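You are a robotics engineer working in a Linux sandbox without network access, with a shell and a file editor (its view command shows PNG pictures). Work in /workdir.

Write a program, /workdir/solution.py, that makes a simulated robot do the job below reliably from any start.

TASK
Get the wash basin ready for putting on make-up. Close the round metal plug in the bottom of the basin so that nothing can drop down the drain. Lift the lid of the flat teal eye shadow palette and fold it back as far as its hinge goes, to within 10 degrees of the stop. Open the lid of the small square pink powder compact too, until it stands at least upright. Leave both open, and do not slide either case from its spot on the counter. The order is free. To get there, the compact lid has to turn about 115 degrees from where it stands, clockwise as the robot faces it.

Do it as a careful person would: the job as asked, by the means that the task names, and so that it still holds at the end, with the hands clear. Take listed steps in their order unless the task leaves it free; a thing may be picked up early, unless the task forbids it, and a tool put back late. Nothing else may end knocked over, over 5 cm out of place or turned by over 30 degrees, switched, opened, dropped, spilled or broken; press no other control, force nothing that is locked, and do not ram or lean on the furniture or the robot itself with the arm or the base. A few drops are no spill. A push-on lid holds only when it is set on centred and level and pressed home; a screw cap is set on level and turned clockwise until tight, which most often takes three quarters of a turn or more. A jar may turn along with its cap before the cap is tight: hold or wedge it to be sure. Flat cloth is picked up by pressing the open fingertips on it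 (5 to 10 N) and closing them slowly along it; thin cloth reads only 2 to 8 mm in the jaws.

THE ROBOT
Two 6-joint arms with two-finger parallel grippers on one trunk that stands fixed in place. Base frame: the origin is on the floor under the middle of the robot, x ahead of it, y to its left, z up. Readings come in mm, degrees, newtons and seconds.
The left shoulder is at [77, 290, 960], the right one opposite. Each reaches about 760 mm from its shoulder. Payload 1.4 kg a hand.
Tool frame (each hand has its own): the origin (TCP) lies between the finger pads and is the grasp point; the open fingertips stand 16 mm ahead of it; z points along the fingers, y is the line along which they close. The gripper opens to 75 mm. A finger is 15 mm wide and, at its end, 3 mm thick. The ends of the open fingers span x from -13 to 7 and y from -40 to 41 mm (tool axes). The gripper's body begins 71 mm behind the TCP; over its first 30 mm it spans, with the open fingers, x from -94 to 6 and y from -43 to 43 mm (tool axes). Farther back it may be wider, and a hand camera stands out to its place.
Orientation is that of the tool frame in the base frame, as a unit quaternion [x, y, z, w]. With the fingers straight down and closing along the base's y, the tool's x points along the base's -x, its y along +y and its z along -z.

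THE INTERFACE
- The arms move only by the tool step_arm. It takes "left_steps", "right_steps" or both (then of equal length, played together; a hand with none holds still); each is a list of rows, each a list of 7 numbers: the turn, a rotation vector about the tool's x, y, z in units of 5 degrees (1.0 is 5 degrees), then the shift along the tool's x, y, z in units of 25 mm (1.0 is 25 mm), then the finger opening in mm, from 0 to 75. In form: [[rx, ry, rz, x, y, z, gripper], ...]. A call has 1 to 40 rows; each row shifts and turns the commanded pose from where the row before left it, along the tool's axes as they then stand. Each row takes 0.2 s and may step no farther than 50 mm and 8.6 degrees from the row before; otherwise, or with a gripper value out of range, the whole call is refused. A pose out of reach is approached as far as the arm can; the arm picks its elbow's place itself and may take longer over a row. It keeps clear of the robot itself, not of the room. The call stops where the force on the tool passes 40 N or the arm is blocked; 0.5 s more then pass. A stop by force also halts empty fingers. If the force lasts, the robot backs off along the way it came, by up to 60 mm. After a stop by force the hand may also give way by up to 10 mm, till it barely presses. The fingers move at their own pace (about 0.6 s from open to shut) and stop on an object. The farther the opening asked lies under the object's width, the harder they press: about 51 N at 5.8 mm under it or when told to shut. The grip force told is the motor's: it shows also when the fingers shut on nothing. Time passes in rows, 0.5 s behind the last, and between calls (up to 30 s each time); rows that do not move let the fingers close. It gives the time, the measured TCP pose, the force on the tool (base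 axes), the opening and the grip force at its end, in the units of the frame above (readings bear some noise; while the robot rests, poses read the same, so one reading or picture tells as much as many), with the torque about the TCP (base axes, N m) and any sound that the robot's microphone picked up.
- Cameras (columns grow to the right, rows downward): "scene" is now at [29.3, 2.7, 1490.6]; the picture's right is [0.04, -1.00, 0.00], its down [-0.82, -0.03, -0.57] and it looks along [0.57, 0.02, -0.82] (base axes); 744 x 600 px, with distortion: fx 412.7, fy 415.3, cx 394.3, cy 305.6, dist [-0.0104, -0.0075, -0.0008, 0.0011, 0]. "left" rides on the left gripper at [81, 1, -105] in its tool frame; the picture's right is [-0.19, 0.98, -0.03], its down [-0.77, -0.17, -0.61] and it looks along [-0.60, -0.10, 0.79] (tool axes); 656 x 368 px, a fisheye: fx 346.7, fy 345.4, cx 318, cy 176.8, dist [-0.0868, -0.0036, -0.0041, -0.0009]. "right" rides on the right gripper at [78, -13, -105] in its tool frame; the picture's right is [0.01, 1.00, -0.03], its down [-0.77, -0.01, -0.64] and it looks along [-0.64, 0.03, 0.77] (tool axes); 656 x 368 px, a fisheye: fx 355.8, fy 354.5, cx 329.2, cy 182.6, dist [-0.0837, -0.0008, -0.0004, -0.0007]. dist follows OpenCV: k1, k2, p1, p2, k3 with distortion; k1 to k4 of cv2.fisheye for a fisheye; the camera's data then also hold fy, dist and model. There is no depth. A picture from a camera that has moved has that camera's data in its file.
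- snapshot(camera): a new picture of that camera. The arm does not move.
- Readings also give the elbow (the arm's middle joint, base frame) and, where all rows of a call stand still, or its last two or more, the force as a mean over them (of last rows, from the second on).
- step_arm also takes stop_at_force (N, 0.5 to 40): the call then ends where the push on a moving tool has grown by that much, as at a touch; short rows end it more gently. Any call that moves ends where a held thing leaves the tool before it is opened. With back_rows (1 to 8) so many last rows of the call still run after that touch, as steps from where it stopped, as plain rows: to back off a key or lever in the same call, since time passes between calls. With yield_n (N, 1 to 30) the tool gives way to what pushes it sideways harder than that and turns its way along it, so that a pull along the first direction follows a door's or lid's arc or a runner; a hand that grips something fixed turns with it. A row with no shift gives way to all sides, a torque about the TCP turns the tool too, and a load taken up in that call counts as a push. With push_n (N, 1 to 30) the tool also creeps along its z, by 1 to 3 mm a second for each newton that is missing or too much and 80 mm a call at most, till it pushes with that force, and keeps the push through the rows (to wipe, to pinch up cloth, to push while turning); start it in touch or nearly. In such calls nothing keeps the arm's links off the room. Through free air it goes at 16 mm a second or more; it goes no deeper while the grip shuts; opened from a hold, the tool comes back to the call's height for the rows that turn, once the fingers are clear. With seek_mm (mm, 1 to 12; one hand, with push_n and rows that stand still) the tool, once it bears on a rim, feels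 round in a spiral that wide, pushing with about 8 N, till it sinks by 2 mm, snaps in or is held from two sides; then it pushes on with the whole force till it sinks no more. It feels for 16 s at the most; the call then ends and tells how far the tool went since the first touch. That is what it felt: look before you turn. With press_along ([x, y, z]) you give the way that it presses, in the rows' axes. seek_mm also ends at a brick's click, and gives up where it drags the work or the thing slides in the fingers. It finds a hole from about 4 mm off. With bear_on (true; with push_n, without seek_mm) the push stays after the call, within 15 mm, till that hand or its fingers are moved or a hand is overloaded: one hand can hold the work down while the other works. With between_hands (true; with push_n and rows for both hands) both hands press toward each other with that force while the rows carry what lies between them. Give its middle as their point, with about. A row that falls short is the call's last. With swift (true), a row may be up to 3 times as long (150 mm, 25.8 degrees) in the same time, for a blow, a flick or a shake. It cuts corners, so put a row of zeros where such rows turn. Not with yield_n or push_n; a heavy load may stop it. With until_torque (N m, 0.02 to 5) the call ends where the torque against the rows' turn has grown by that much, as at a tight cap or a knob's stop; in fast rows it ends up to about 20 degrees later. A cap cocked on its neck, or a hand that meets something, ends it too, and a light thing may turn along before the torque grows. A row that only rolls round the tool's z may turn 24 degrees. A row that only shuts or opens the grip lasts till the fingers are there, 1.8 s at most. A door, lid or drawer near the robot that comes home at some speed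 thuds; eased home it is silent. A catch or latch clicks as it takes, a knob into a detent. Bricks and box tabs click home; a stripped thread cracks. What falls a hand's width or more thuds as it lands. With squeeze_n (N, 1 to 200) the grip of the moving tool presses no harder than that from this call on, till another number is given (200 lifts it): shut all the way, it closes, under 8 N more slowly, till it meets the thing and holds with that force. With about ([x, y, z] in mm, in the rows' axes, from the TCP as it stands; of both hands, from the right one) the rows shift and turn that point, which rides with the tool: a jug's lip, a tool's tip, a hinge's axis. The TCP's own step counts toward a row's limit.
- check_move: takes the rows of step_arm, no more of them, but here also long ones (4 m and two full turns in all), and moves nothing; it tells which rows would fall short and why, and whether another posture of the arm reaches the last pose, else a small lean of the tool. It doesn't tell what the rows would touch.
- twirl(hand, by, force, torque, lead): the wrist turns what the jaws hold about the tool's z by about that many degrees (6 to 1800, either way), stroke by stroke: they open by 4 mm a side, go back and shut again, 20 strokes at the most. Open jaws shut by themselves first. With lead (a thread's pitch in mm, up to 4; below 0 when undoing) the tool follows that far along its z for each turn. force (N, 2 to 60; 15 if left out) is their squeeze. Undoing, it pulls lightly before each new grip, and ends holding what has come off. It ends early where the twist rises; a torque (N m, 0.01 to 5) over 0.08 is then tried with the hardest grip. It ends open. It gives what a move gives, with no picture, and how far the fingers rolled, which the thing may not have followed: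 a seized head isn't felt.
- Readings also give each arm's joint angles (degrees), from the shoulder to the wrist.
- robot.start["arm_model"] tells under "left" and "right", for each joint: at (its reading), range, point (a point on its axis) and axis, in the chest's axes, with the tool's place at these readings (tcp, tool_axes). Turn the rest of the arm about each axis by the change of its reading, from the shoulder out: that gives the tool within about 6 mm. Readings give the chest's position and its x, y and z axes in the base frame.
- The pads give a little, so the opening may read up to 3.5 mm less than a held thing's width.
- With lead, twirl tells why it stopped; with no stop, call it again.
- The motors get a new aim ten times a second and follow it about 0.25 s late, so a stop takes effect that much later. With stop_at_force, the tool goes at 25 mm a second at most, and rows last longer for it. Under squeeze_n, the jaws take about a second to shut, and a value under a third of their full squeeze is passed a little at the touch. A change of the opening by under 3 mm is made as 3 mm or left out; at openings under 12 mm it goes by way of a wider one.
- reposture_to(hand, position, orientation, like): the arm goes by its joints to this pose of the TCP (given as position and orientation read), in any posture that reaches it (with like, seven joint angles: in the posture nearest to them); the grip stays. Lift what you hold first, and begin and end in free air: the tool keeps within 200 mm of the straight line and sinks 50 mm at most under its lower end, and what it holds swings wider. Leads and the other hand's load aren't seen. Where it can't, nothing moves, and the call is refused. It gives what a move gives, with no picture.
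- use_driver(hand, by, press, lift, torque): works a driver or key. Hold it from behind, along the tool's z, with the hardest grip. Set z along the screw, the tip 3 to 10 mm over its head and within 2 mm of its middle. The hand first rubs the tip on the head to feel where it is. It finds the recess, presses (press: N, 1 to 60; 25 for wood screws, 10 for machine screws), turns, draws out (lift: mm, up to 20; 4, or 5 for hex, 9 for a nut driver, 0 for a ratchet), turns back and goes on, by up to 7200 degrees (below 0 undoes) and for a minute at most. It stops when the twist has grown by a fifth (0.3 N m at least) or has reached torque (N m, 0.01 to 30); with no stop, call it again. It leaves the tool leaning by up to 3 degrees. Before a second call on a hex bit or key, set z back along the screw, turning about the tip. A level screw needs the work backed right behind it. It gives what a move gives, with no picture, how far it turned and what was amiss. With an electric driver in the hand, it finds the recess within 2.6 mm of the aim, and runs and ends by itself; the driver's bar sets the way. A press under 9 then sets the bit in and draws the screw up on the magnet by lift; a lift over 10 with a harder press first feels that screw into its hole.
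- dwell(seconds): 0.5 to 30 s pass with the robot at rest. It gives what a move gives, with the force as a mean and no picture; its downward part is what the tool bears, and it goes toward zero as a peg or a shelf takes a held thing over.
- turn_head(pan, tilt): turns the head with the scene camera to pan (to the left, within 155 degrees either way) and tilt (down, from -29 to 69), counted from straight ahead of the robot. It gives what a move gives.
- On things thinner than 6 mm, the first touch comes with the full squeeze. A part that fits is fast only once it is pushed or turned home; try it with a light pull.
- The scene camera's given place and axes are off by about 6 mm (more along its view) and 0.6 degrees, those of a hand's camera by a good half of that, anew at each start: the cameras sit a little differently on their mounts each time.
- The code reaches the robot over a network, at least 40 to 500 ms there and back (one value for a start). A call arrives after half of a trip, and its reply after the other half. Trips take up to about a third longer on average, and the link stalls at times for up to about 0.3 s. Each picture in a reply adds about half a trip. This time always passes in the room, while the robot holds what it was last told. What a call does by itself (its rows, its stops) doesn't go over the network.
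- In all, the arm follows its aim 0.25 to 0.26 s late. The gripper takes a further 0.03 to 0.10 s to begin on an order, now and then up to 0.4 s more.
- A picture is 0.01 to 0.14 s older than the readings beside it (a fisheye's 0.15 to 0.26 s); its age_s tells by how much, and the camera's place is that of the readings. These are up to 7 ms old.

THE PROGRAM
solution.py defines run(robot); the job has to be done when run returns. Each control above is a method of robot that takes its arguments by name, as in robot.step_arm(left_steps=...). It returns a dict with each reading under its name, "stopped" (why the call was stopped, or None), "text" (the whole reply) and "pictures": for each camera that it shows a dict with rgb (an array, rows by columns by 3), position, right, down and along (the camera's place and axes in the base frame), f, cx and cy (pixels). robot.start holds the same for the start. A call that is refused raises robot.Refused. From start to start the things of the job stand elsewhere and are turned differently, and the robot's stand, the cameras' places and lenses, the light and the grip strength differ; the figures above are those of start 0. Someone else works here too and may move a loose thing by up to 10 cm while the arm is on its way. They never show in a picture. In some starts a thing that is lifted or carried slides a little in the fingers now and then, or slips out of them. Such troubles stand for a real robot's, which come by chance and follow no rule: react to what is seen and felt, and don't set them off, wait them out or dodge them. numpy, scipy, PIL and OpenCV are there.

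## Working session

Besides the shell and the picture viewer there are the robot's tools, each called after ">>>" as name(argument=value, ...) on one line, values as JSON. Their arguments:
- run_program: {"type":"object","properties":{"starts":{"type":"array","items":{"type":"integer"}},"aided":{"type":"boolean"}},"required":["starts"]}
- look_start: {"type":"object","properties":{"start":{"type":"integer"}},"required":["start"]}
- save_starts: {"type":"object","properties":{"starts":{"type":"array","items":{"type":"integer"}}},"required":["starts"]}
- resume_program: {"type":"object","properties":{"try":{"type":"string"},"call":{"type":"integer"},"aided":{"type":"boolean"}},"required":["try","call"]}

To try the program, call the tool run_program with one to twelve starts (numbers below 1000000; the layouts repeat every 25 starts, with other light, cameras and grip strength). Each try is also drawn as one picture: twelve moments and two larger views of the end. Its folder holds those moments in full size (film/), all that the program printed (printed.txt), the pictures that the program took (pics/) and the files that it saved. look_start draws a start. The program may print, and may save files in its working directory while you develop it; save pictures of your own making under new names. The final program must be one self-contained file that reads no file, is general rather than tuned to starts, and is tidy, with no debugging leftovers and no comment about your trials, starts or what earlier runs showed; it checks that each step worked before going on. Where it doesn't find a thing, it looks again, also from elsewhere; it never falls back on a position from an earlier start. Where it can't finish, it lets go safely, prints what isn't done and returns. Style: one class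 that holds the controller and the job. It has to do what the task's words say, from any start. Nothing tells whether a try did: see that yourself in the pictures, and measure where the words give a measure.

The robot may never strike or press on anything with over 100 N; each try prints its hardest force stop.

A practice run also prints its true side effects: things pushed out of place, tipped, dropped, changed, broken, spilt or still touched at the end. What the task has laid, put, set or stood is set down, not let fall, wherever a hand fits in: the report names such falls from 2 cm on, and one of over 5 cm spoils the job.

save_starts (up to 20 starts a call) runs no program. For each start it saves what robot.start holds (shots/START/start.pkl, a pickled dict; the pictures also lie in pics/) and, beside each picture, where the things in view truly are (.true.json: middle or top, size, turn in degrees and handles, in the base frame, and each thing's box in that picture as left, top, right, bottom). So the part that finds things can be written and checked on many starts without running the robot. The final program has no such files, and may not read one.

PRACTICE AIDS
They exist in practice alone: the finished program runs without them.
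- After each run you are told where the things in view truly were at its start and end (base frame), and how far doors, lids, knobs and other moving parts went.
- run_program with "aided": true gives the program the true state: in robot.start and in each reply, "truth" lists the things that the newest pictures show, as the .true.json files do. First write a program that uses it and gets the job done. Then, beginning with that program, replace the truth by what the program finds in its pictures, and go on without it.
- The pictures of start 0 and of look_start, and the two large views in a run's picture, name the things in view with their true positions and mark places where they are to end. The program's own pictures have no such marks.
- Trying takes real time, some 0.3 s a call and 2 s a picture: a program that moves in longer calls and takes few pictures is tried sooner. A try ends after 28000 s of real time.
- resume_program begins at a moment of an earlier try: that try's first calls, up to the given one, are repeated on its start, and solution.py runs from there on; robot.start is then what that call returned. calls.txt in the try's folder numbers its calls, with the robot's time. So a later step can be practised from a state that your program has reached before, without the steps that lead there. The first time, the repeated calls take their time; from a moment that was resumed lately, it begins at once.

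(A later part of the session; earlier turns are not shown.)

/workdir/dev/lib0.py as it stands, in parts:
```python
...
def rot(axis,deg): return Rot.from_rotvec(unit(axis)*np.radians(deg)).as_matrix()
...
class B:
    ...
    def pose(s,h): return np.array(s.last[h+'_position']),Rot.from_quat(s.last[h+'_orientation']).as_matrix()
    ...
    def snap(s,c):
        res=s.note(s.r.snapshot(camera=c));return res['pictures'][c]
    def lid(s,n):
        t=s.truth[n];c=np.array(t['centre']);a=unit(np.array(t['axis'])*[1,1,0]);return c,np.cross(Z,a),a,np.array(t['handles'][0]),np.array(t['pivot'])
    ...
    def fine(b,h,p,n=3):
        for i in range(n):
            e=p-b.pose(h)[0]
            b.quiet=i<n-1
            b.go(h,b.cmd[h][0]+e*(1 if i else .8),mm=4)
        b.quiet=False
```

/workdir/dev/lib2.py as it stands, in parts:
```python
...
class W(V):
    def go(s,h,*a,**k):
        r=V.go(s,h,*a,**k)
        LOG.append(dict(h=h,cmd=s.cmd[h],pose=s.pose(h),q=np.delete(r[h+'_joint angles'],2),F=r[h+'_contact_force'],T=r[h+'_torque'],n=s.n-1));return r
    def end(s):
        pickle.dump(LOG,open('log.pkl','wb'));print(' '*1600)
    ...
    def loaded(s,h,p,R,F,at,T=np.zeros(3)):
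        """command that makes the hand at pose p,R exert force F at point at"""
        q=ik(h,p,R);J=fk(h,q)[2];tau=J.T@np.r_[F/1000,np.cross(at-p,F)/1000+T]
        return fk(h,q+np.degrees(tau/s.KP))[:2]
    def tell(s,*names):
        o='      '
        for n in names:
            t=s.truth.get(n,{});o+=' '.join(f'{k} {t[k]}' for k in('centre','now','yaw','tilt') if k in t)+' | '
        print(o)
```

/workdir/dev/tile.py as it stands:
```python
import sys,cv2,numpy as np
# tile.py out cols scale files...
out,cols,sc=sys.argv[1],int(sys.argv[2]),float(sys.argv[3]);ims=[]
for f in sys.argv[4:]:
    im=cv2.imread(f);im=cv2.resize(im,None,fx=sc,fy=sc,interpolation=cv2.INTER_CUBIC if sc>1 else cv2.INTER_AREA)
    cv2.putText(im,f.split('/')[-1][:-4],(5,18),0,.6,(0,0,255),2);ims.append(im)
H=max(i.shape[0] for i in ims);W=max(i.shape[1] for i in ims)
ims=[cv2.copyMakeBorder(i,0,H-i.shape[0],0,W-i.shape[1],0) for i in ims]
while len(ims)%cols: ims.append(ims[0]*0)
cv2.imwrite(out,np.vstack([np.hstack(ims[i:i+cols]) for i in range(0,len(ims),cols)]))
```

```bash
cd /workdir && D=$(ls -d runs/* | tail -1); grep -v '^---' $D/printed.txt | cut -c1-200;  python dev/tile.py dev/t.png 2 1 $(ls $D/pics/*right.png | tail -3) $(ls $D/pics/*left.png | sed -n '4p;5p;$p')
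```

```text
2  t 100.2 p [294.1   0.5 948.1] err [ 1.8 -3.9  3. ] [-0.  -0.1 -0.2] F [3.4, -2.6, -1.7] g 74.9 None
3  t 103.3 p [373.1 -35.2 950.4] err [-1.7  2.5  3.8] [-14.  -12.    0.2] F [-3.9, -0.5, -1.0] g 13.6 None
   TEXT right hand out of reach, approached as far as the arm can: row 12 (row 12: joint 4 at its end (1 is at the shoulder); short by 2.0 mm and 3.0 degrees)
4  t 104.2 p [373.1 -35.2 950.4] err [-1.7  2.5  3.8] [-14.  -12.    0.2] F [-4.6, -0.7, -0.8] g 13.6 None
      centre [343.0, -45.0, 934.0] now 0.0 | centre [340.0, -42.0, 927.0] yaw 132.0 tilt 30 | 
6  t 106.7 p [325.2 -39.  939.9] err [-1.3  3.2 -1.8] [0.5 0.2 0.3] F [-2.7, 5.2, 0.5] g 74.9 None
9  t 109.4 p [327.2 -42.1 939.2] err [ 0.2  5.5 -9.1] [1.4 0.8 0.9] F [0.8, 1.6, -3.8] g 74.9 None
12  t 111.7 p [326.2 -42.9 938.4] err [-0.8  4.7 -9.9] [1.4 0.9 0.7] F [-1.0, 3.1, 0.2] g 50.4 None
13  t 112.6 p [326.2 -42.9 938.4] err [-0.8  4.7 -9.9] [1.4 0.9 0.7] F [-1.9, 3.0, 0.0] g 50.4 None
      centre [353.0, -56.0, 929.0] now -0.0 | centre [351.0, -53.0, 921.0] yaw 130.0 tilt 28 | 
16 4 t 114.2 p [381.3 -45.3 943.9] err [ 4.5 -5.2 -5.2] [-15.4 -13.5  -0.2] F [0.7, -1.4, 0.0] g 13.3 None
[-1.8, 2.2, 0.0] [326.0, -42.9, 938.0] [54.6, 9.2, 0.0, 151.1, -63.5, 97.0, 2.5]
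      centre [353.0, -56.0, 928.0] now -0.0 | centre [350.0, -53.0, 920.0] yaw 130.0 tilt 28 | 
18 8 t 115.5 p [381.1 -45.3 944. ] err [ 2.4 -2.8 -7.7] [-15.4 -13.5  -0.2] F [3.3, 0.3, 0.3] g 13.3 None
   TEXT right hand out of reach, approached as far as the arm can: row 2 (row 2: joint 4 at its end (1 is at the shoulder); short by 3.0 mm and 0.0 degrees)
[-1.1, 3.4, -0.8] [326.0, -42.9, 938.0] [54.6, 9.2, 0.0, 151.1, -63.5, 97.0, 2.5]
      centre [353.0, -56.0, 928.0] now -0.0 | centre [350.0, -53.0, 920.0] yaw 130.0 tilt 28 | 
20 12 t 116.9 p [381.2 -45.7 944.2] err [  0.5  -0.9 -10.1] [-15.4 -13.3  -0.2] F [0.1, -1.0, -1.9] g 13.3 None
[-1.8, 2.6, 0.4] [326.0, -43.0, 938.0] [54.6, 9.2, 0.0, 151.1, -63.5, 96.9, 2.5]
      centre [353.0, -56.0, 928.0] now -0.0 | centre [350.0, -53.0, 920.0] yaw 130.0 tilt 28 | 
22 16 t 118.2 p [381.1 -46.1 944. ] err [ -1.5   1.1 -12.9] [-15.2 -13.5  -0.4] F [5.7, 2.3, 0.4] g 13.3 None
   TEXT right hand out of reach, approached as far as the arm can: row 2 (row 2: joint 4 at its end (1 is at the shoulder); short by 4.0 mm and 0.0 degrees)
[-1.6, 2.9, -0.7] [325.9, -43.0, 938.0] [54.6, 9.2, 0.0, 151.1, -63.5, 96.8, 2.5]
      centre [353.0, -56.0, 928.0] now 0.0 | centre [350.0, -53.0, 920.0] yaw 130.0 tilt 28 | 
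24 20 t 119.8 p [381.5 -47.1 944.1] err [ -3.1   2.5 -15.3] [-15.2 -13.4  -0.5] F [1.6, 1.4, -1.9] g 13.3 None
[-1.4, 2.7, 0.4] [325.9, -43.1, 938.1] [54.6, 9.2, 0.0, 151.1, -63.5, 96.8, 2.5]
      centre [353.0, -56.0, 928.0] now 0.0 | centre [350.0, -53.0, 920.0] yaw 130.0 tilt 28 | 
26 25 t 121.2 p [381.5 -47.6 944.3] err [ -5.5   4.9 -18.3] [-15.2 -13.3  -0.5] F [2.6, 1.1, -1.7] g 13.3 None
   TEXT right hand out of reach, approached as far as the arm can: row 2 (row 2: joint 4 at its end (1 is at the shoulder); short by 4.0 mm and 0.0 degrees)
[-1.4, 3.2, -0.5] [325.8, -43.3, 938.2] [54.6, 9.2, 0.0, 151.1, -63.5, 96.7, 2.5]
      centre [353.0, -57.0, 928.0] now 0.0 | centre [350.0, -54.0, 920.0] yaw 130.0 tilt 28 | 
28 30 t 122.7 p [381.9 -49.6 947.7] err [ -7.5   5.9 -18.2] [-15.  -13.9  -1. ] F [8.6, 3.7, 0.9] g 13.3 None
[-1.5, 2.1, -2.5] [326.1, -44.9, 941.5] [54.6, 9.2, 0.0, 150.9, -63.9, 96.5, 2.5]
      centre [353.0, -59.0, 931.0] now 0.0 | centre [350.0, -56.0, 924.0] yaw 130.0 tilt 28 | 
30 35 t 124.0 p [381.4 -50.4 948.2] err [-10.4   8.1 -20.9] [-15.  -13.9  -1. ] F [5.2, 3.1, -1.6] g 13.3 None
   TEXT right hand out of reach, approached as far as the arm can: row 2 (row 2: joint 4 at its end (1 is at the shoulder); short by 4.0 mm and 0.0 degrees)
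[-0.8, 2.7, -2.7] [325.7, -45.7, 941.8] [54.6, 9.2, 0.0, 150.9, -64.0, 96.3, 2.5]
      centre [352.0, -59.0, 932.0] now 0.0 | centre [350.0, -56.0, 924.0] yaw 129.0 tilt 28 | 
32 40 t 125.6 p [381.5 -51.8 949.6] err [-12.8   9.6 -22.7] [-15.  -13.8  -0.9] F [-4.0, -1.6, -4.4] g 13.3 None
[0.3, 0.6, -1.9] [325.6, -46.5, 943.1] [54.6, 9.2, 0.0, 150.8, -64.2, 96.2, 2.6]
      centre [352.0, -60.0, 933.0] now 0.1 | centre [349.0, -57.0, 926.0] yaw 129.0 tilt 28 | 
34 45 t 126.8 p [381.  -52.2 949.9] err [-15.7  12.2 -25.6] [-15.1 -13.6  -0.9] F [0.0, 0.0, -4.6] g 13.3 None
   TEXT right hand out of reach, approached as far as the arm can: row 1 (row 1: joint 4 at its end (1 is at the shoulder); short by 4.0 mm and 0.0 degrees)
[-1.0, 1.5, -2.2] [325.2, -46.9, 943.3] [54.6, 9.2, 0.0, 150.8, -64.2, 96.0, 2.6]
      centre [352.0, -61.0, 934.0] now 0.1 | centre [349.0, -58.0, 926.0] yaw 129.0 tilt 28 | 
36 50 t 128.3 p [380.8 -53.7 951.8] err [-18.3  13.7 -26.9] [-14.8 -13.8  -0.8] F [5.4, 3.0, -1.0] g 13.3 None
[0.3, 0.8, -2.3] [325.0, -48.1, 945.5] [54.7, 8.9, 0.0, 150.6, -64.1, 95.8, 2.6]
      centre [352.0, -63.0, 937.0] now 0.1 | centre [349.0, -60.0, 929.0] yaw 129.0 tilt 27 | 
                                                                                                                                                                                                        
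```

View /workdir/dev/t.png

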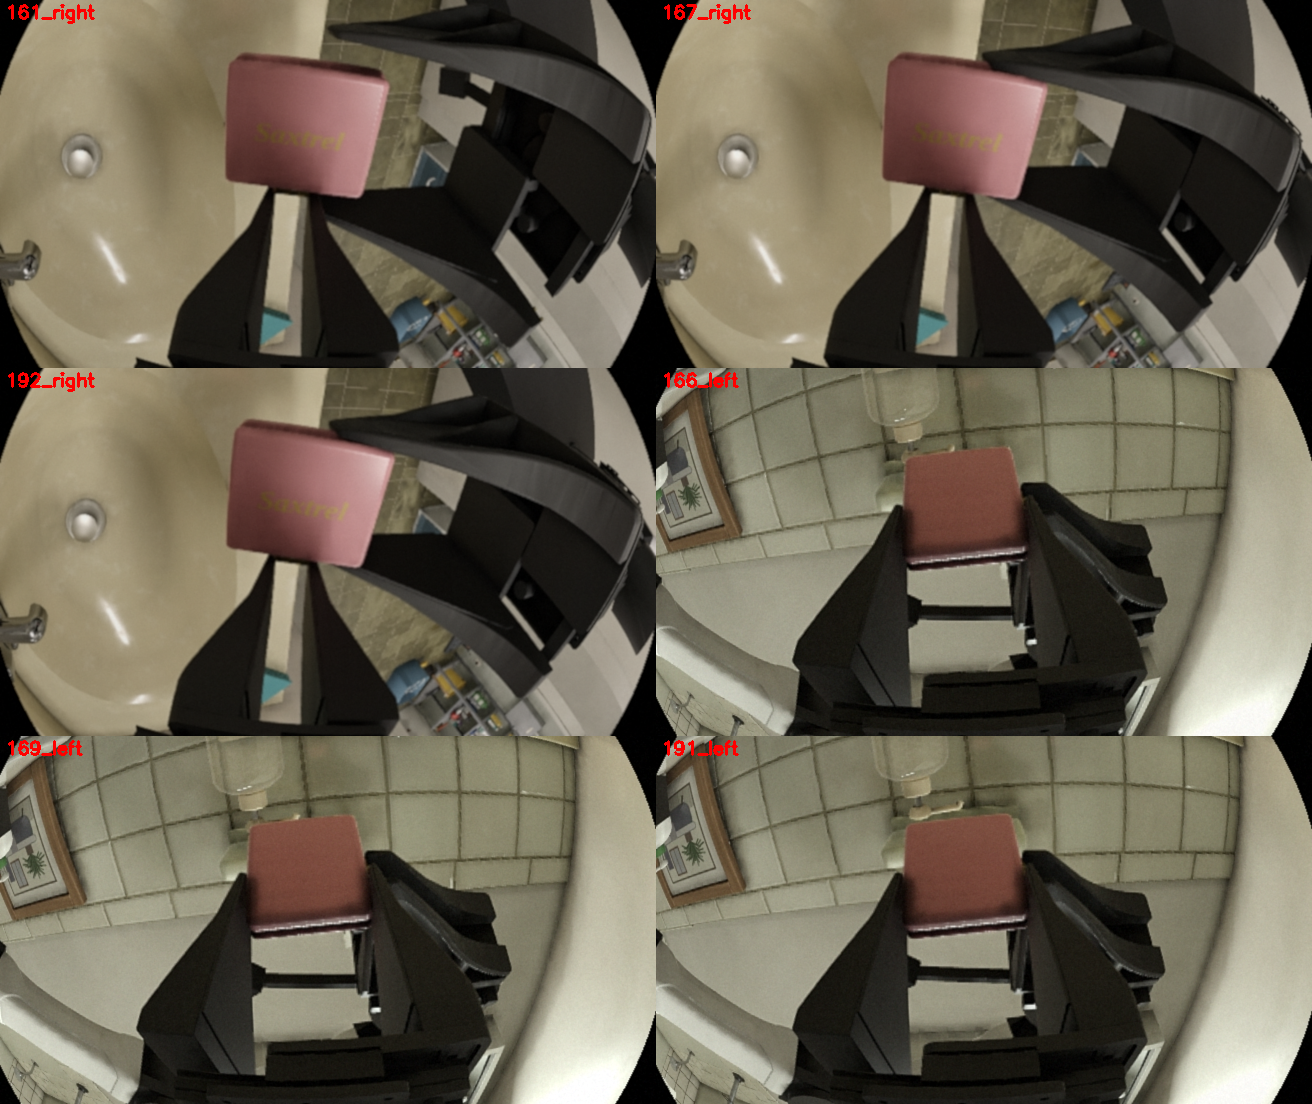

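```bash
cd /workdir && cat > dev/e9.py <<'E'
def run(robot):
    b=W(robot);h='left'
    b.grip['right']=0
    b.snap('left')
    c,n,a,hd,pv=b.lid('clid')
    E=rot(np.cross(Z,a),30)
    cb=np.array(b.truth['powder compact']['centre'])
    Rt=Rot.from_rotvec(np.radians([5,.4,-1.2])).as_matrix()@b.pose(h)[1]
    tgt=cb-E@Z*2.5-E@a*20-Rt@[-5,0,16]-[3.5,12,-16.2]
    b.go(h,tgt,mm=8);b.fine(h,tgt)
    b.snap('right');b.snap('left')
    b.go(h,g=0);b.go(h);b.snap(h);b.snap('right');b.tell('clid','powder compact')
    h='left';p0,R0=b.cmd[h]
    for up in(5,10,15,20,25,30,35,40,50,60,70,80):
        b.go(h,p0-E@Z*up,mm=3,tag=f'{up}');print(b.last['right_contact_force'],b.last['right_position']);b.snap('left');b.tell('clid','powder compact')
        if b.truth['clid']['now']>25:break
    b.snap('right')
    b.end()
E
dev/mk e9
```

```text
(no output)
```

>>> resume_program(try="016_start20", call=132, aided=true)

```text
start 20: the program ran to its end; ended at 130 s after 36 calls; force stops 0; side effects: compact was pushed out of place; compact is still touched; compact/lid is still touched; picture: runs/017_start20/film.png
truly, at the start (base frame, mm): basin stopper middle [558.0, -75.0, 695.0], slid to 14.0 (shut 0.0, open 14.0); compact lid middle [651.0, 222.0, 808.0], turned to -0.0 degrees (shut 0.0, open 115.0); compact lid middle [282.0, -99.0, 806.0], turned to -0.0 degrees (shut 0.0, open 115.0); bath soap box middle [509.0, -349.0, 1049.0], turned -138.0 degrees; soap pump middle [473.0, -282.0, 967.0], slid to -0.0 (shut 0.0, open 12.0); soap bottle middle [467.0, -286.0, 869.0], turned -173.0 degrees; small rubber duck middle [551.0, -296.0, 1053.0], turned -168.0 degrees; sprayer trigger middle [232.0, -472.0, 679.0], turned to -0.0 degrees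 (shut 0.0, open 9.0); framed picture middle [111.0, -728.0, 915.0], turned -138.0 degrees; bidet sprayer middle [263.0, -492.0, 659.0], turned 132.0 degrees; body lotion bottle middle [68.0, -667.0, 834.0], turned -150.0 degrees; flush lever middle [108.0, -474.0, 679.0], turned to -0.0 degrees (shut 0.0, open 32.0); tip-out tray middle [452.0, 101.0, 659.0], turned to -0.0 degrees (shut 0.0, open 40.0); eye shadow palette middle [651.0, 222.0, 798.0], turned 173.0 degrees; powder compact middle [282.0, -100.0, 797.0], turned 129.0 degrees; toothbrush middle [599.0, -296.0, 1124.0], turned -48.0 degrees
truly, at the end (base frame, mm): basin stopper middle [558.0, -75.0, 695.0], slid to 14.0 (shut 0.0, open 14.0); compact lid middle [651.0, 222.0, 808.0], turned to -0.0 degrees (shut 0.0, open 115.0); compact lid middle [335.0, -36.0, 930.0], turned to 0.0 degrees (shut 0.0, open 115.0); powder compact middle [333.0, -34.0, 921.0], turned 132.0 degrees; soap pump middle [473.0, -282.0, 967.0], slid to -0.0 (shut 0.0, open 12.0); soap bottle middle [467.0, -286.0, 869.0], turned -173.0 degrees; tip-out tray middle [452.0, 101.0, 659.0], turned to -0.0 degrees (shut 0.0, open 40.0); cold basin tap middle [599.0, -245.0, 841.0], turned to 0.0 degrees (shut 0.0, open 120.0); small rubber duck middle [551.0, -296.0, 1053.0], turned -168.0 degrees; drain lift rod middle [651.0, -220.0, 864.0], slid to -0.0 (shut 0.0, open 20.0); hot basin tap middle [681.0, -171.0, 841.0], turned to 0.0 degrees (shut 0.0, open 120.0); bath soap box middle [509.0, -349.0, 1049.0], turned -138.0 degrees; eye shadow palette middle [651.0, 222.0, 798.0], turned 173.0 degrees; toothbrush middle [599.0, -296.0, 1124.0], turned -48.0 degrees
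truly, parts that move: basin stopper slides from 0 (shut) to 14 (open) mm: 14 at the start, 14 to 14 on the way, 14 at the end; compact lid turns from 0 (shut) to 115 (open) degrees: -0 at the start, -0 to -0 on the way, -0 at the end; compact lid turns from 0 (shut) to 115 (open) degrees: -0 at the start, -0 to -0 on the way, -0 at the end; soap pump slides from 0 (shut) to 12 (open) mm: -0 at the start, -0 to -0 on the way, -0 at the end; sprayer trigger turns from 0 (shut) to 9 (open) degrees: -0 at the start, -0 to -0 on the way, -0 at the end; flush lever turns from 0 (shut) to 32 (open) degrees: -0 at the start, -0 to -0 on the way, -0 at the end; tip-out tray turns from 0 (shut) to 40 (open) degrees: -0 at the start, -0 to -0 on the way, -0 at the end; compact lid turns from 0 (shut) to 115 (open) degrees: 0 at the start, 0 to 0 on the way, 0 at the end
48.2]
      centre [337.0, -37.0, 931.0] now 0.0 | centre [334.0, -35.0, 923.0] yaw 132.0 tilt 22 | 
32 70 t 127.5 p [305.3 -19.9 938.8] err [ 13.8 -15.1  51.4] [-6.8 -5.1 -0.3] F [3.6, -3.9, 9.0] g 50.0 None
   TEXT left hand out of reach, approached as far as the arm can: row 1 (row 1: joint 4 at its end (1 is at the shoulder); short by 4.0 mm and 1.0 degrees)
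[-2.9, 2.8, -2.0] [368.4, -28.8, 948.2]
      centre [337.0, -37.0, 931.0] now 0.0 | centre [334.0, -35.0, 923.0] yaw 132.0 tilt 22 | 
34 80 t 129.1 p [303.8 -19.1 937.1] err [ 15.7 -18.   58.4] [-6.6 -4.9 -0.2] F [5.1, -3.8, 8.1] g 50.0 None
   TEXT left hand out of reach, approached as far as the arm can: row 3 (row 3: joint 4 at its end (1 is at the shoulder); short by 5.0 mm and 0.0 degrees)
[-2.5, 2.9, -2.1] [367.4, -27.8, 946.6]
      centre [335.0, -36.0, 930.0] now 0.0 | centre [333.0, -34.0, 921.0] yaw 132.0 tilt 23 |
```

```bash
cd /workdir && D=$(ls -d runs/* | tail -1); grep -v '^---' $D/printed.txt | cut -c1-200;  python dev/tile.py dev/t.png 2 1 $(ls $D/pics/*right.png | tail -2) $(ls $D/pics/*left.png | sed -n '4p;$p')
```

```text
2  t 106.1 p [311.  -23.8 949.8] err [-2.3  3.8  1.2] [-0.6 -0.5 -0.1] F [-3.2, 5.0, 1.7] g 74.9 None
5  t 108.7 p [313.7 -28.1 949. ] err [-1.3  2.7  1. ] [-0.5 -0.4 -0.1] F [-0.6, 1.3, 0.9] g 74.9 None
8  t 110.9 p [313.6 -28.3 949. ] err [-1.4  2.5  1. ] [-0.5 -0.4 -0.2] F [-0.1, 1.4, 1.5] g 50.0 None
9  t 111.8 p [313.6 -28.3 949. ] err [-1.4  2.5  1. ] [-0.5 -0.4 -0.2] F [-0.6, 2.2, 1.7] g 50.0 None
      centre [343.0, -45.0, 934.0] now -0.0 | centre [340.0, -41.0, 927.0] yaw 132.0 tilt 30 | 
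12 5 t 113.4 p [313.8 -28.5 947.5] err [0.5 0.4 3.8] [-0.6 -0.5 -0.2] F [0.4, -0.1, 4.5] g 50.0 None
[5.4, 3.1, 2.9] [373.7, -35.1, 949.3]
      centre [343.0, -45.0, 933.0] now 0.0 | centre [340.0, -42.0, 925.0] yaw 132.0 tilt 30 | 
14 10 t 114.8 p [312.7 -27.9 947.2] err [ 1.1 -0.8  7.9] [-1.4 -1.  -0.3] F [1.9, -1.7, 1.9] g 50.0 None
[0.7, 1.0, 1.2] [373.3, -34.8, 949.4]
      centre [343.0, -44.0, 933.0] now 0.0 | centre [340.0, -41.0, 926.0] yaw 132.0 tilt 29 | 
16 15 t 116.1 p [312.3 -27.3 946.6] err [ 2.4 -2.1 11.6] [-1.9 -1.4 -0.3] F [1.5, -1.1, 2.6] g 50.0 None
[0.5, 0.6, 0.1] [372.8, -34.3, 949.5]
      centre [342.0, -44.0, 933.0] now 0.0 | centre [339.0, -41.0, 926.0] yaw 132.0 tilt 29 | 
18 20 t 117.4 p [311.6 -25.9 946.3] err [ 3.3 -2.5 15.6] [-2.5 -1.9 -0.2] F [2.4, -1.9, 2.7] g 50.0 None
[0.1, 0.6, 0.4] [372.3, -33.6, 949.7]
      centre [341.0, -43.0, 934.0] now 0.0 | centre [339.0, -40.0, 926.0] yaw 132.0 tilt 28 | 
20 25 t 118.7 p [310.8 -25.7 945.4] err [ 4.2 -4.2 19.1] [-3.1 -2.2 -0.2] F [2.1, -2.7, 4.3] g 50.0 None
[0.4, 1.7, 0.0] [372.0, -33.3, 949.8]
      centre [341.0, -42.0, 934.0] now 0.0 | centre [338.0, -40.0, 926.0] yaw 132.0 tilt 27 | 
22 30 t 120.1 p [309.9 -24.2 945. ] err [ 5.  -4.5 23. ] [-3.7 -2.7 -0.2] F [2.0, -2.1, 4.5] g 50.0 None
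[0.0, 2.5, 0.3] [370.9, -32.1, 949.9]
      centre [340.0, -41.0, 934.0] now 0.0 | centre [337.0, -38.0, 926.0] yaw 132.0 tilt 26 | 
24 35 t 121.4 p [308.8 -23.5 944.1] err [ 5.6 -5.7 26.4] [-4.5 -3.3 -0.2] F [2.6, -2.3, 5.6] g 50.0 None
[-0.5, 2.8, -0.3] [370.7, -31.1, 950.0]
      centre [339.0, -40.0, 934.0] now 0.0 | centre [337.0, -38.0, 926.0] yaw 132.0 tilt 25 | 
26 40 t 122.9 p [307.8 -22.9 943.4] err [ 6.3 -6.9 30. ] [-5.2 -3.8 -0.3] F [2.7, -2.2, 6.5] g 50.0 None
[0.0, 3.0, -0.1] [370.2, -30.6, 950.0]
      centre [339.0, -40.0, 934.0] now 0.0 | centre [336.0, -37.0, 926.0] yaw 132.0 tilt 24 | 
28 50 t 124.6 p [305.9 -20.9 941.9] err [ 7.7 -8.6 37.2] [-6.6 -4.8 -0.3] F [3.0, -3.2, 5.1] g 50.0 None
[-1.6, 3.2, -1.2] [369.0, -29.2, 949.9]
      centre [337.0, -38.0, 933.0] now 0.0 | centre [335.0, -36.0, 925.0] yaw 132.0 tilt 23 | 
30 60 t 126.3 p [305.2 -19.9 938.8] err [ 10.4 -11.4  42.8] [-6.9 -5.1 -0.4] F [3.5, -4.6, 8.8] g 50.0 None
[-2.9, 2.8, -2.8] [368.4, -28.8, 948.2]
      centre [337.0, -37.0, 931.0] now 0.0 | centre [334.0, -35.0, 923.0] yaw 132.0 tilt 22 | 
32 70 t 127.5 p [305.3 -19.9 938.8] err [ 13.8 -15.1  51.4] [-6.8 -5.1 -0.3] F [3.6, -3.9, 9.0] g 50.0 None
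   TEXT left hand out of reach, approached as far as the arm can: row 1 (row 1: joint 4 at its end (1 is at the shoulder); short by 4.0 mm and 1.0 degrees)
[-2.9, 2.8, -2.0] [368.4, -28.8, 948.2]
      centre [337.0, -37.0, 931.0] now 0.0 | centre [334.0, -35.0, 923.0] yaw 132.0 tilt 22 | 
34 80 t 129.1 p [303.8 -19.1 937.1] err [ 15.7 -18.   58.4] [-6.6 -4.9 -0.2] F [5.1, -3.8, 8.1] g 50.0 None
   TEXT left hand out of reach, approached as far as the arm can: row 3 (row 3: joint 4 at its end (1 is at the shoulder); short by 5.0 mm and 0.0 degrees)
[-2.5, 2.9, -2.1] [367.4, -27.8, 946.6]
      centre [335.0, -36.0, 930.0] now 0.0 | centre [333.0, -34.0, 921.0] yaw 132.0 tilt 23 | 
                                                                                                                                                                                                        
```

View /workdir/dev/t.png

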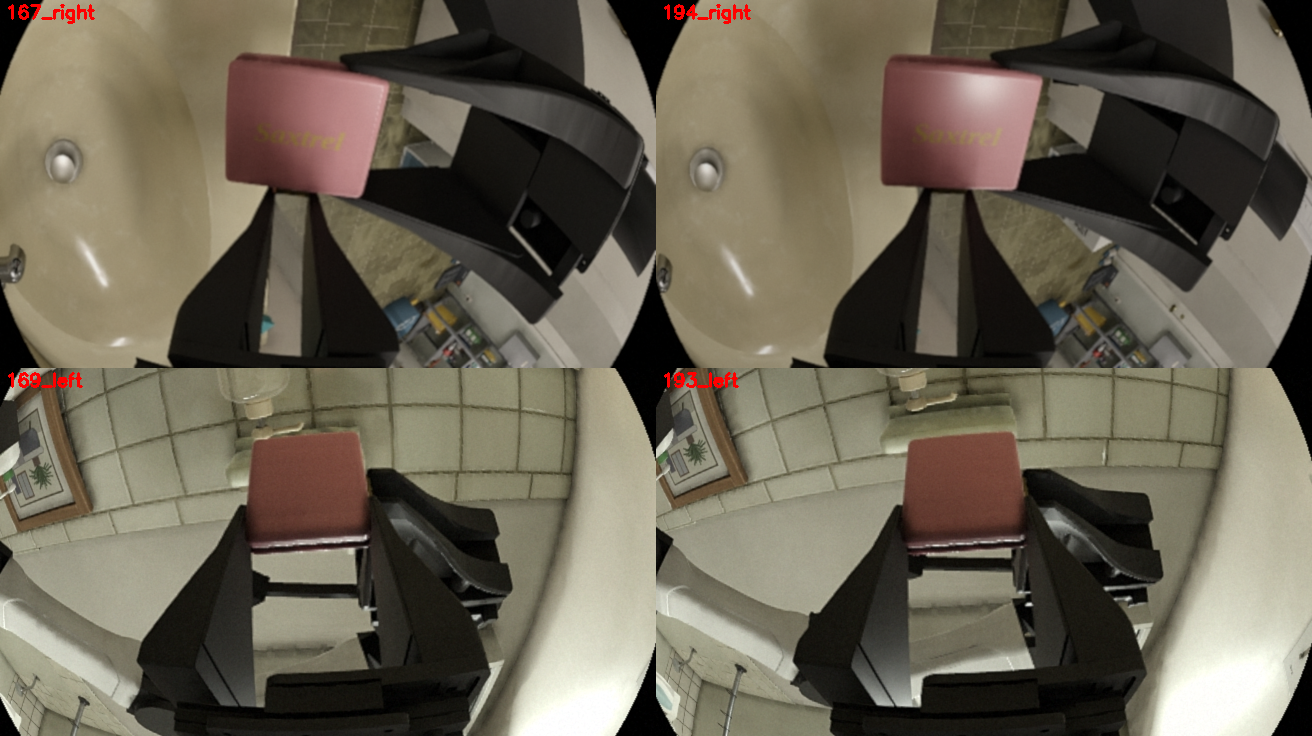

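```bash
cd /workdir && python - <<'E'
import cv2,numpy as np
def cr(f,x0,y0,w=260,h=170,s=3):
    im=cv2.imread(f)[y0:y0+h,x0:x0+w].astype(float);im=(255*(im/255)**.55).astype(np.uint8);return cv2.resize(im,None,fx=s,fy=s,interpolation=cv2.INTER_CUBIC)
a=cr('runs/017_start20/pics/167_right.png',210,40);b=cr('runs/017_start20/pics/169_left.png',200,50)
c=cr('runs/015_start20/pics/184_right.png',195,50);d=cr('runs/017_start20/pics/193_left.png',200,50)
cv2.imwrite('dev/t.png',np.vstack([np.hstack([a,b]),np.hstack([c,d])]))
E
ls runs/017_start20/film
```

```text
00_99s.png
01_99s.png
02_104s.png
03_104s.png
04_111s.png
05_111s.png
06_117s.png
07_117s.png
08_125s.png
09_125s.png
10_130s.png
11_130s.png
```

View /workdir/dev/t.png

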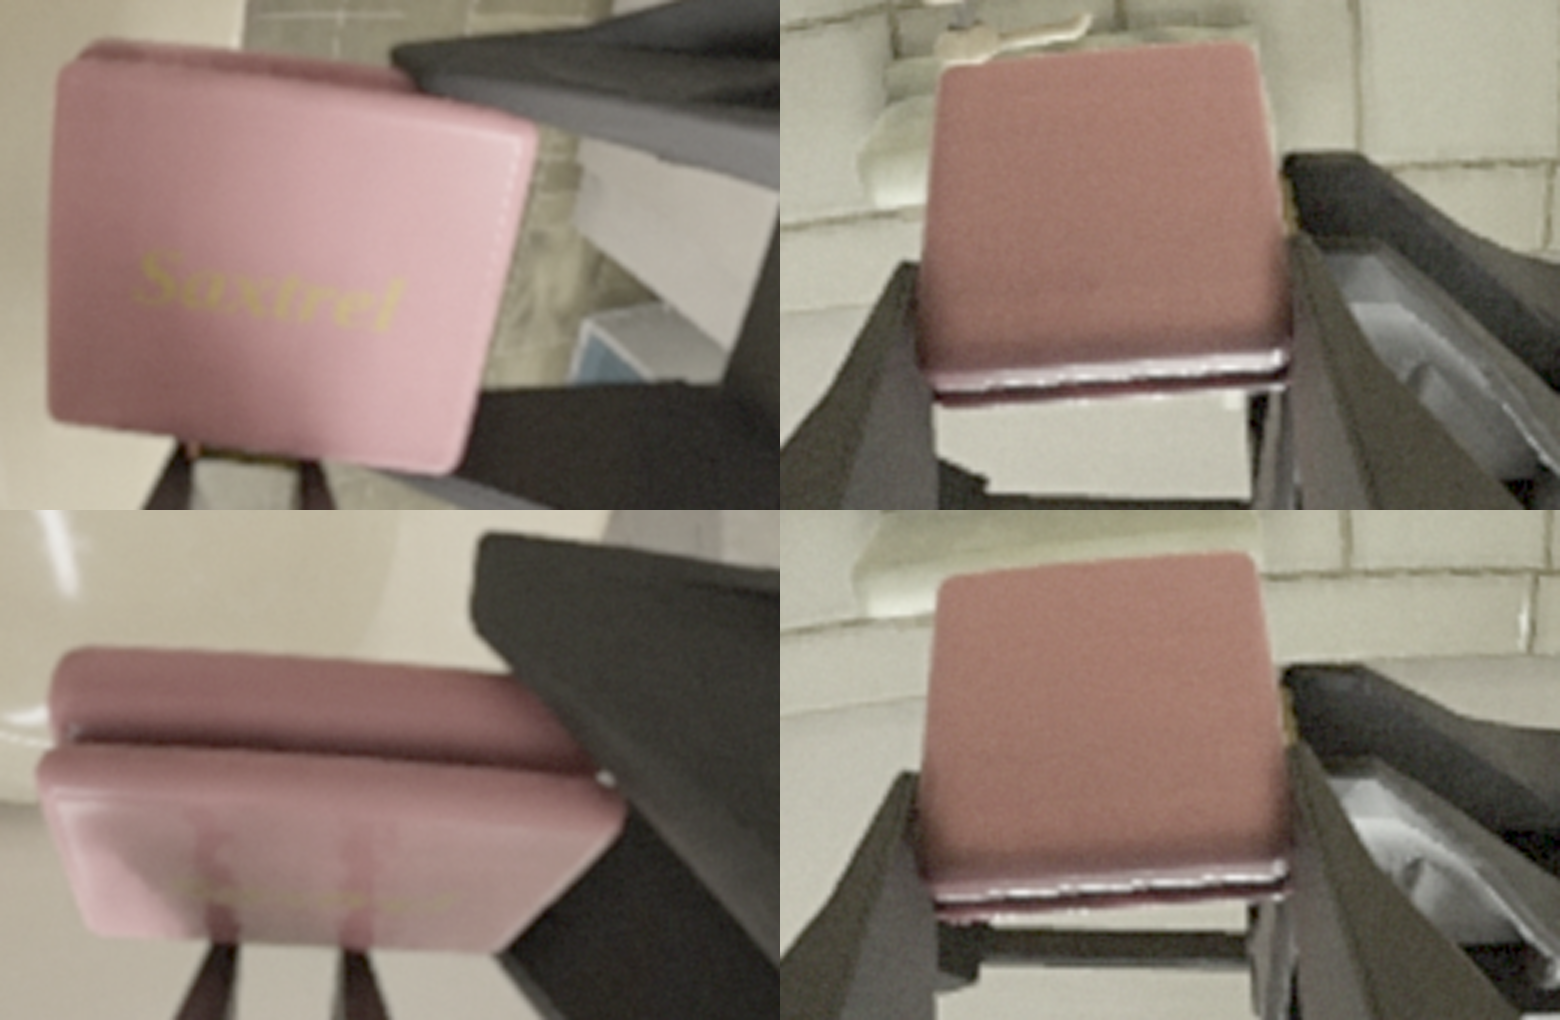

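View /workdir/runs/017_start20/film.png

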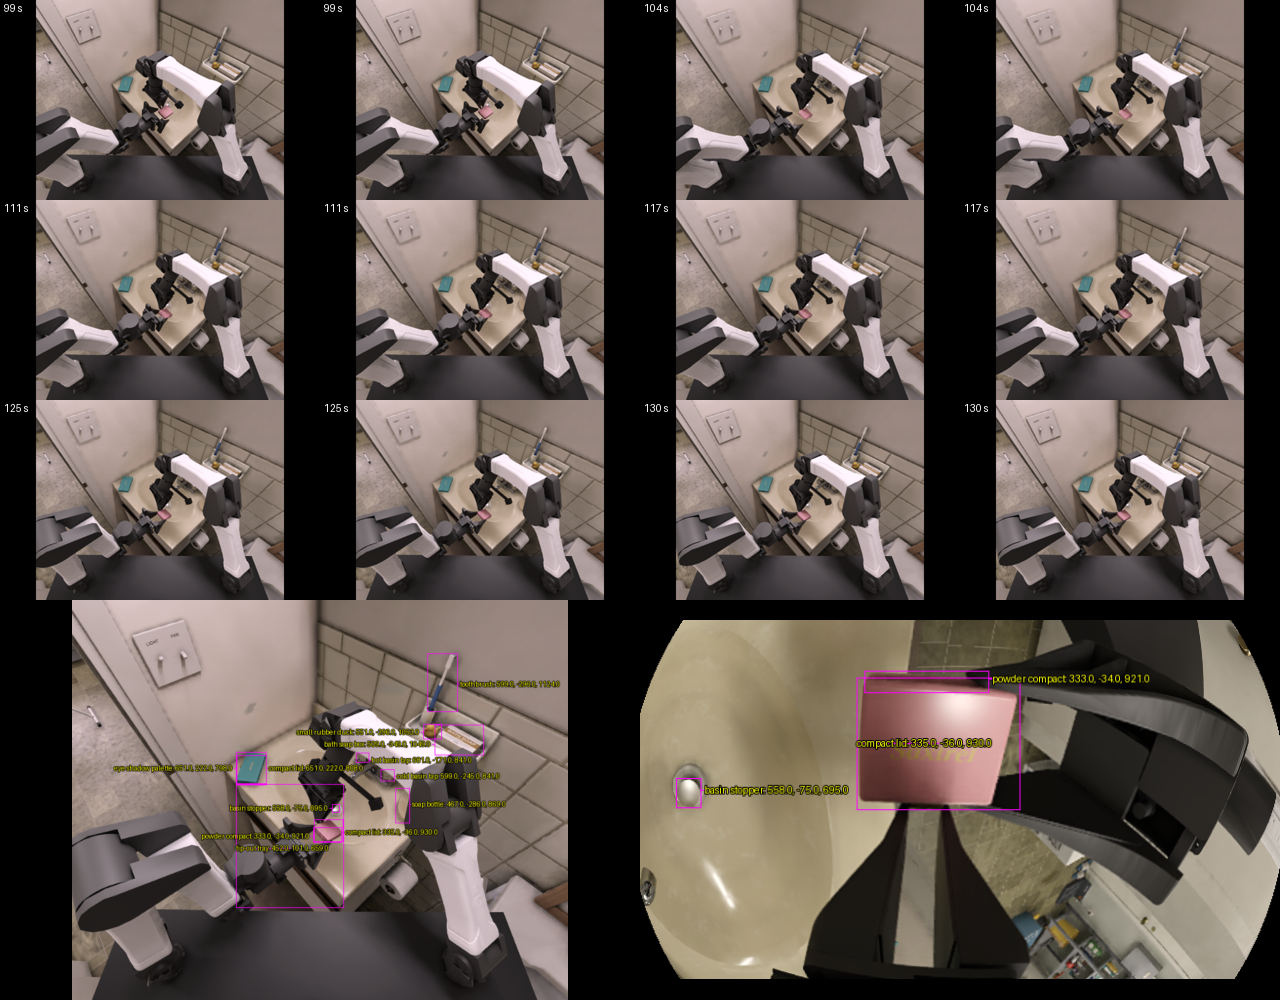

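```bash
cd /workdir && sed -n 138,146p runs/017_start20/calls.txt; cat > dev/e9.py <<'E'
def run(robot):
    b=W(robot);h='left'
    b.grip['right']=0;b.grip['left']=0
    b.snap('left')
    c,n,a,hd,pv=b.lid('clid')
    E=rot(np.cross(Z,a),30);R0=b.pose(h)[1]
    for F in(2,4,6,8,10,12,14,16,18,20,22,24):
        p=b.pose(h)[0]
        b.go(h,*b.loaded(h,p,R0,-E@Z*F,p+R0@[-5,0,30]+n*28),mm=5,deg=2,tag=f'{F}');print(b.last['right_contact_force'],b.last['right_position']);b.snap('left');b.tell('clid','powder compact')
        if b.truth['clid']['now']>10 or b.last['stopped']:break
    b.snap('right')
    b.end()
E
dev/mk e9
```

```text
138 108.9 s snapshot
139 109.2 s snapshot
140 110.9 s step_arm
141 111.8 s step_arm
142 112.0 s snapshot
143 112.2 s snapshot
144 113.4 s step_arm
145 113.6 s snapshot
146 114.8 s step_arm
```

>>> resume_program(try="017_start20", call=143, aided=true)

```text
start 20: the program ran to its end; ended at 132 s after 26 calls; force stops 0; side effects: compact was pushed out of place; compact is still touched; compact/lid is still touched; picture: runs/018_start20/film.png
truly, at the start (base frame, mm): basin stopper middle [558.0, -75.0, 695.0], slid to 14.0 (shut 0.0, open 14.0); compact lid middle [651.0, 222.0, 808.0], turned to -0.0 degrees (shut 0.0, open 115.0); compact lid middle [282.0, -99.0, 806.0], turned to -0.0 degrees (shut 0.0, open 115.0); bath soap box middle [509.0, -349.0, 1049.0], turned -138.0 degrees; soap pump middle [473.0, -282.0, 967.0], slid to -0.0 (shut 0.0, open 12.0); soap bottle middle [467.0, -286.0, 869.0], turned -173.0 degrees; small rubber duck middle [551.0, -296.0, 1053.0], turned -168.0 degrees; sprayer trigger middle [232.0, -472.0, 679.0], turned to -0.0 degrees (shut 0.0, open 9.0);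 framed picture middle [111.0, -728.0, 915.0], turned -138.0 degrees; bidet sprayer middle [263.0, -492.0, 659.0], turned 132.0 degrees; body lotion bottle middle [68.0, -667.0, 834.0], turned -150.0 degrees; flush lever middle [108.0, -474.0, 679.0], turned to -0.0 degrees (shut 0.0, open 32.0); tip-out tray middle [452.0, 101.0, 659.0], turned to -0.0 degrees (shut 0.0, open 40.0); eye shadow palette middle [651.0, 222.0, 798.0], turned 173.0 degrees; powder compact middle [282.0, -100.0, 797.0], turned 129.0 degrees; toothbrush middle [599.0, -296.0, 1124.0], turned -48.0 degrees
truly, at the end (base frame, mm): basin stopper middle [558.0, -75.0, 695.0], slid to 14.0 (shut 0.0, open 14.0); compact lid middle [651.0, 222.0, 808.0], turned to -0.0 degrees (shut 0.0, open 115.0); compact lid middle [343.0, -39.0, 917.0], turned to 0.0 degrees (shut 0.0, open 115.0); powder compact middle [340.0, -36.0, 909.0], turned 132.0 degrees; soap bottle middle [467.0, -286.0, 869.0], turned -173.0 degrees; tip-out tray middle [452.0, 101.0, 659.0], turned to -0.0 degrees (shut 0.0, open 40.0); cold basin tap middle [599.0, -245.0, 841.0], turned to 0.0 degrees (shut 0.0, open 120.0); small rubber duck middle [551.0, -296.0, 1053.0], turned -168.0 degrees; drain lift rod middle [651.0, -220.0, 864.0], slid to -0.0 (shut 0.0, open 20.0); hot basin tap middle [681.0, -171.0, 841.0], turned to 0.0 degrees (shut 0.0, open 120.0); bath soap box middle [509.0, -349.0, 1049.0], turned -138.0 degrees; eye shadow palette middle [651.0, 222.0, 798.0], turned 173.0 degrees; toothbrush middle [599.0, -296.0, 1124.0], turned -48.0 degrees
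truly, parts that move: basin stopper slides from 0 (shut) to 14 (open) mm: 14 at the start, 14 to 14 on the way, 14 at the end; compact lid turns from 0 (shut) to 115 (open) degrees: -0 at the start, -0 to -0 on the way, -0 at the end; compact lid turns from 0 (shut) to 115 (open) degrees: -0 at the start, -0 to -0 on the way, -0 at the end; soap pump slides from 0 (shut) to 12 (open) mm: -0 at the start, -0 to -0 on the way, -0 at the end; sprayer trigger turns from 0 (shut) to 9 (open) degrees: -0 at the start, -0 to -0 on the way, -0 at the end; flush lever turns from 0 (shut) to 32 (open) degrees: -0 at the start, -0 to -0 on the way, -0 at the end; tip-out tray turns from 0 (shut) to 40 (open) degrees: -0 at the start, -0 to -0 on the way, -0 at the end; compact lid turns from 0 (shut) to 115 (open) degrees: 0 at the start, 0 to 0 on the way, 0 at the end
34.0]
      centre [343.0, -39.0, 917.0] now 0.0 | centre [340.0, -36.0, 909.0] yaw 132.0 tilt 30 | 
22 22 t 130.4 p [310.6 -20.8 923. ] err [  84.6 -116.7  172.4] [-34.  -27.3  -2.2] F [1.0, -3.3, 8.1] g 50.0 None
   TEXT left hand out of reach, approached as far as the arm can: row 1 (row 1: the arm would meet the robot's body; short by 4.0 mm and 1.0 degrees)
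[-2.8, 2.4, -5.8] [373.4, -30.3, 934.0]
      centre [343.0, -39.0, 917.0] now 0.0 | centre [340.0, -36.0, 909.0] yaw 132.0 tilt 30 | 
24 24 t 131.5 p [310.6 -20.8 923. ] err [  95.4 -131.6  182.1] [-37.3 -29.9  -2.5] F [1.9, -3.5, 8.9] g 50.0 None
   TEXT left hand out of reach, approached as far as the arm can: row 1 (row 1: the arm would meet the robot's body; short by 4.0 mm and 1.0 degrees)
[-2.3, 2.6, -6.4] [373.4, -30.3, 934.0]
      centre [343.0, -39.0, 917.0] now 0.0 | centre [340.0, -36.0, 909.0] yaw 132.0 tilt 30 |
```

```bash
cd /workdir && D=$(ls -d runs/* | tail -1); grep -v '^---' $D/printed.txt | cut -c1-200
```

```text
2 2 t 114.3 p [314.1 -27.7 948.3] err [ 4.9 -5.2 19.1] [-3.2 -2.4 -0. ] F [-1.1, 0.9, 2.9] g 50.0 None
[-3.7, -1.5, -0.7] [373.3, -35.0, 950.4]
      centre [343.0, -45.0, 934.0] now -0.0 | centre [340.0, -41.0, 927.0] yaw 132.0 tilt 30 | 
4 4 t 116.2 p [314.  -27.3 946.7] err [  9.1 -12.4  37.9] [-6.2 -4.9 -0.1] F [-0.6, -1.2, 2.4] g 50.0 None
[-4.0, -0.2, -1.2] [373.5, -35.0, 949.7]
      centre [343.0, -45.0, 934.0] now 0.0 | centre [340.0, -41.0, 926.0] yaw 132.0 tilt 30 | 
6 6 t 118.2 p [312.9 -25.5 939.7] err [ 13.8 -19.   51.3] [-8.6 -6.6 -0.3] F [-1.0, -1.3, 6.1] g 50.0 None
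[-2.1, -0.2, -3.0] [372.6, -33.1, 943.2]
      centre [342.0, -42.0, 927.0] now 0.0 | centre [339.0, -39.0, 919.0] yaw 132.0 tilt 32 | 
8 8 t 120.4 p [312.1 -25.2 936.1] err [ 20.8 -29.7  72.3] [-12.3  -9.9  -0.4] F [1.2, -1.8, 9.4] g 50.0 None
[-2.6, 0.9, -4.6] [372.9, -32.4, 941.7]
      centre [343.0, -42.0, 925.0] now 0.0 | centre [340.0, -38.0, 917.0] yaw 132.0 tilt 31 | 
10 10 t 122.3 p [311.9 -23.5 931.2] err [ 28.5 -38.4  87.8] [-15.3 -12.1  -0.7] F [1.0, -1.6, 8.4] g 50.0 None
[-2.4, 1.7, -4.0] [373.0, -31.5, 938.8]
      centre [343.0, -40.0, 922.0] now 0.0 | centre [340.0, -37.0, 915.0] yaw 132.0 tilt 30 | 
12 12 t 124.5 p [310.2 -21.1 922.9] err [ 35.1 -48.7 100. ] [-18.  -14.5  -0.9] F [1.7, -4.1, 11.5] g 50.0 None
[-1.6, 1.8, -7.1] [373.1, -30.7, 934.2]
      centre [343.0, -39.0, 917.0] now 0.0 | centre [340.0, -36.0, 910.0] yaw 132.0 tilt 30 | 
14 14 t 125.8 p [310.6 -20.8 923.1] err [ 45.8 -62.7 122.2] [-21.2 -17.   -1.1] F [1.8, -3.4, 7.5] g 50.0 None
   TEXT left hand out of reach, approached as far as the arm can: row 2 (row 2: the arm would meet the robot's body; short by 5.0 mm and 1.0 degrees)
[-2.5, 2.3, -5.2] [373.4, -30.3, 934.1]
      centre [343.0, -39.0, 917.0] now 0.0 | centre [340.0, -36.0, 910.0] yaw 132.0 tilt 30 | 
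16 16 t 127.0 p [310.6 -20.8 923. ] err [ 54.6 -75.4 136.2] [-24.4 -19.7  -1.3] F [2.4, -5.2, 8.7] g 50.0 None
   TEXT left hand out of reach, approached as far as the arm can: row 1 (row 1: the arm would meet the robot's body; short by 4.0 mm and 1.0 degrees)
[-2.7, 2.9, -6.2] [373.4, -30.3, 934.1]
      centre [343.0, -39.0, 917.0] now 0.0 | centre [340.0, -36.0, 910.0] yaw 132.0 tilt 30 | 
18 18 t 128.1 p [310.6 -20.8 923. ] err [ 64.1 -88.5 149.4] [-27.6 -22.2  -1.6] F [2.4, -4.0, 8.3] g 50.0 None
   TEXT left hand out of reach, approached as far as the arm can: row 1 (row 1: the arm would meet the robot's body; short by 4.0 mm and 1.0 degrees)
[-2.8, 3.7, -6.5] [373.4, -30.3, 934.1]
      centre [343.0, -39.0, 917.0] now 0.0 | centre [340.0, -36.0, 910.0] yaw 132.0 tilt 30 | 
20 20 t 129.2 p [310.6 -20.8 923. ] err [  74.1 -102.3  161.5] [-30.8 -24.8  -1.9] F [1.8, -3.3, 8.0] g 50.0 None
   TEXT left hand out of reach, approached as far as the arm can: row 1 (row 1: the arm would meet the robot's body; short by 4.0 mm and 1.0 degrees)
[-1.9, 2.2, -6.5] [373.4, -30.3, 934.0]
      centre [343.0, -39.0, 917.0] now 0.0 | centre [340.0, -36.0, 909.0] yaw 132.0 tilt 30 | 
22 22 t 130.4 p [310.6 -20.8 923. ] err [  84.6 -116.7  172.4] [-34.  -27.3  -2.2] F [1.0, -3.3, 8.1] g 50.0 None
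   TEXT left hand out of reach, approached as far as the arm can: row 1 (row 1: the arm would meet the robot's body; short by 4.0 mm and 1.0 degrees)
[-2.8, 2.4, -5.8] [373.4, -30.3, 934.0]
      centre [343.0, -39.0, 917.0] now 0.0 | centre [340.0, -36.0, 909.0] yaw 132.0 tilt 30 | 
24 24 t 131.5 p [310.6 -20.8 923. ] err [  95.4 -131.6  182.1] [-37.3 -29.9  -2.5] F [1.9, -3.5, 8.9] g 50.0 None
   TEXT left hand out of reach, approached as far as the arm can: row 1 (row 1: the arm would meet the robot's body; short by 4.0 mm and 1.0 degrees)
[-2.3, 2.6, -6.4] [373.4, -30.3, 934.0]
      centre [343.0, -39.0, 917.0] now 0.0 | centre [340.0, -36.0, 909.0] yaw 132.0 tilt 30 | 
                                                                                                                                                                                                        
```

```bash
cd /workdir && cat > dev/e9.py <<'E'
def run(robot):
    b=W(robot);h='left'
    b.grip['right']=0
    b.snap('left')
    c,n,a,hd,pv=b.lid('clid')
    E=rot(np.cross(Z,a),30)
    b.fine(h,b.pose(h)[0]-E@Z*3.5-E@a*2)
    b.go(h,g=0);b.go(h);b.snap(h);b.snap('right');b.tell('clid','powder compact')
    h='right';p0,R0=b.pose(h);pv=p0+R0@[5,0,12]
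    for ang in(10,20,30):
        G=rot(E@a,ang);b.go(h,pv+G@(p0-pv)-Z*ang*.3,G@R0,mm=3,deg=1.5,tag=f'{ang}');b.snap('right');b.tell('clid','powder compact')
    b.snap('left')
    h='left';R0=b.pose(h)[1]
    for F in(2,4,6,8,10,12):
        p=b.pose(h)[0]
        b.go(h,*b.loaded(h,p,R0,-E@Z*F,p+R0@[-5,0,30]+n*28),mm=5,deg=2,tag=f'{F}');print(b.last['right_contact_force'],b.last['right_position']);b.snap('right');b.tell('clid','powder compact')
        if b.truth['clid']['now']>10 or b.last['stopped']:break
    b.snap('left')
    b.end()
E
dev/mk e9
```

```text
(no output)
```

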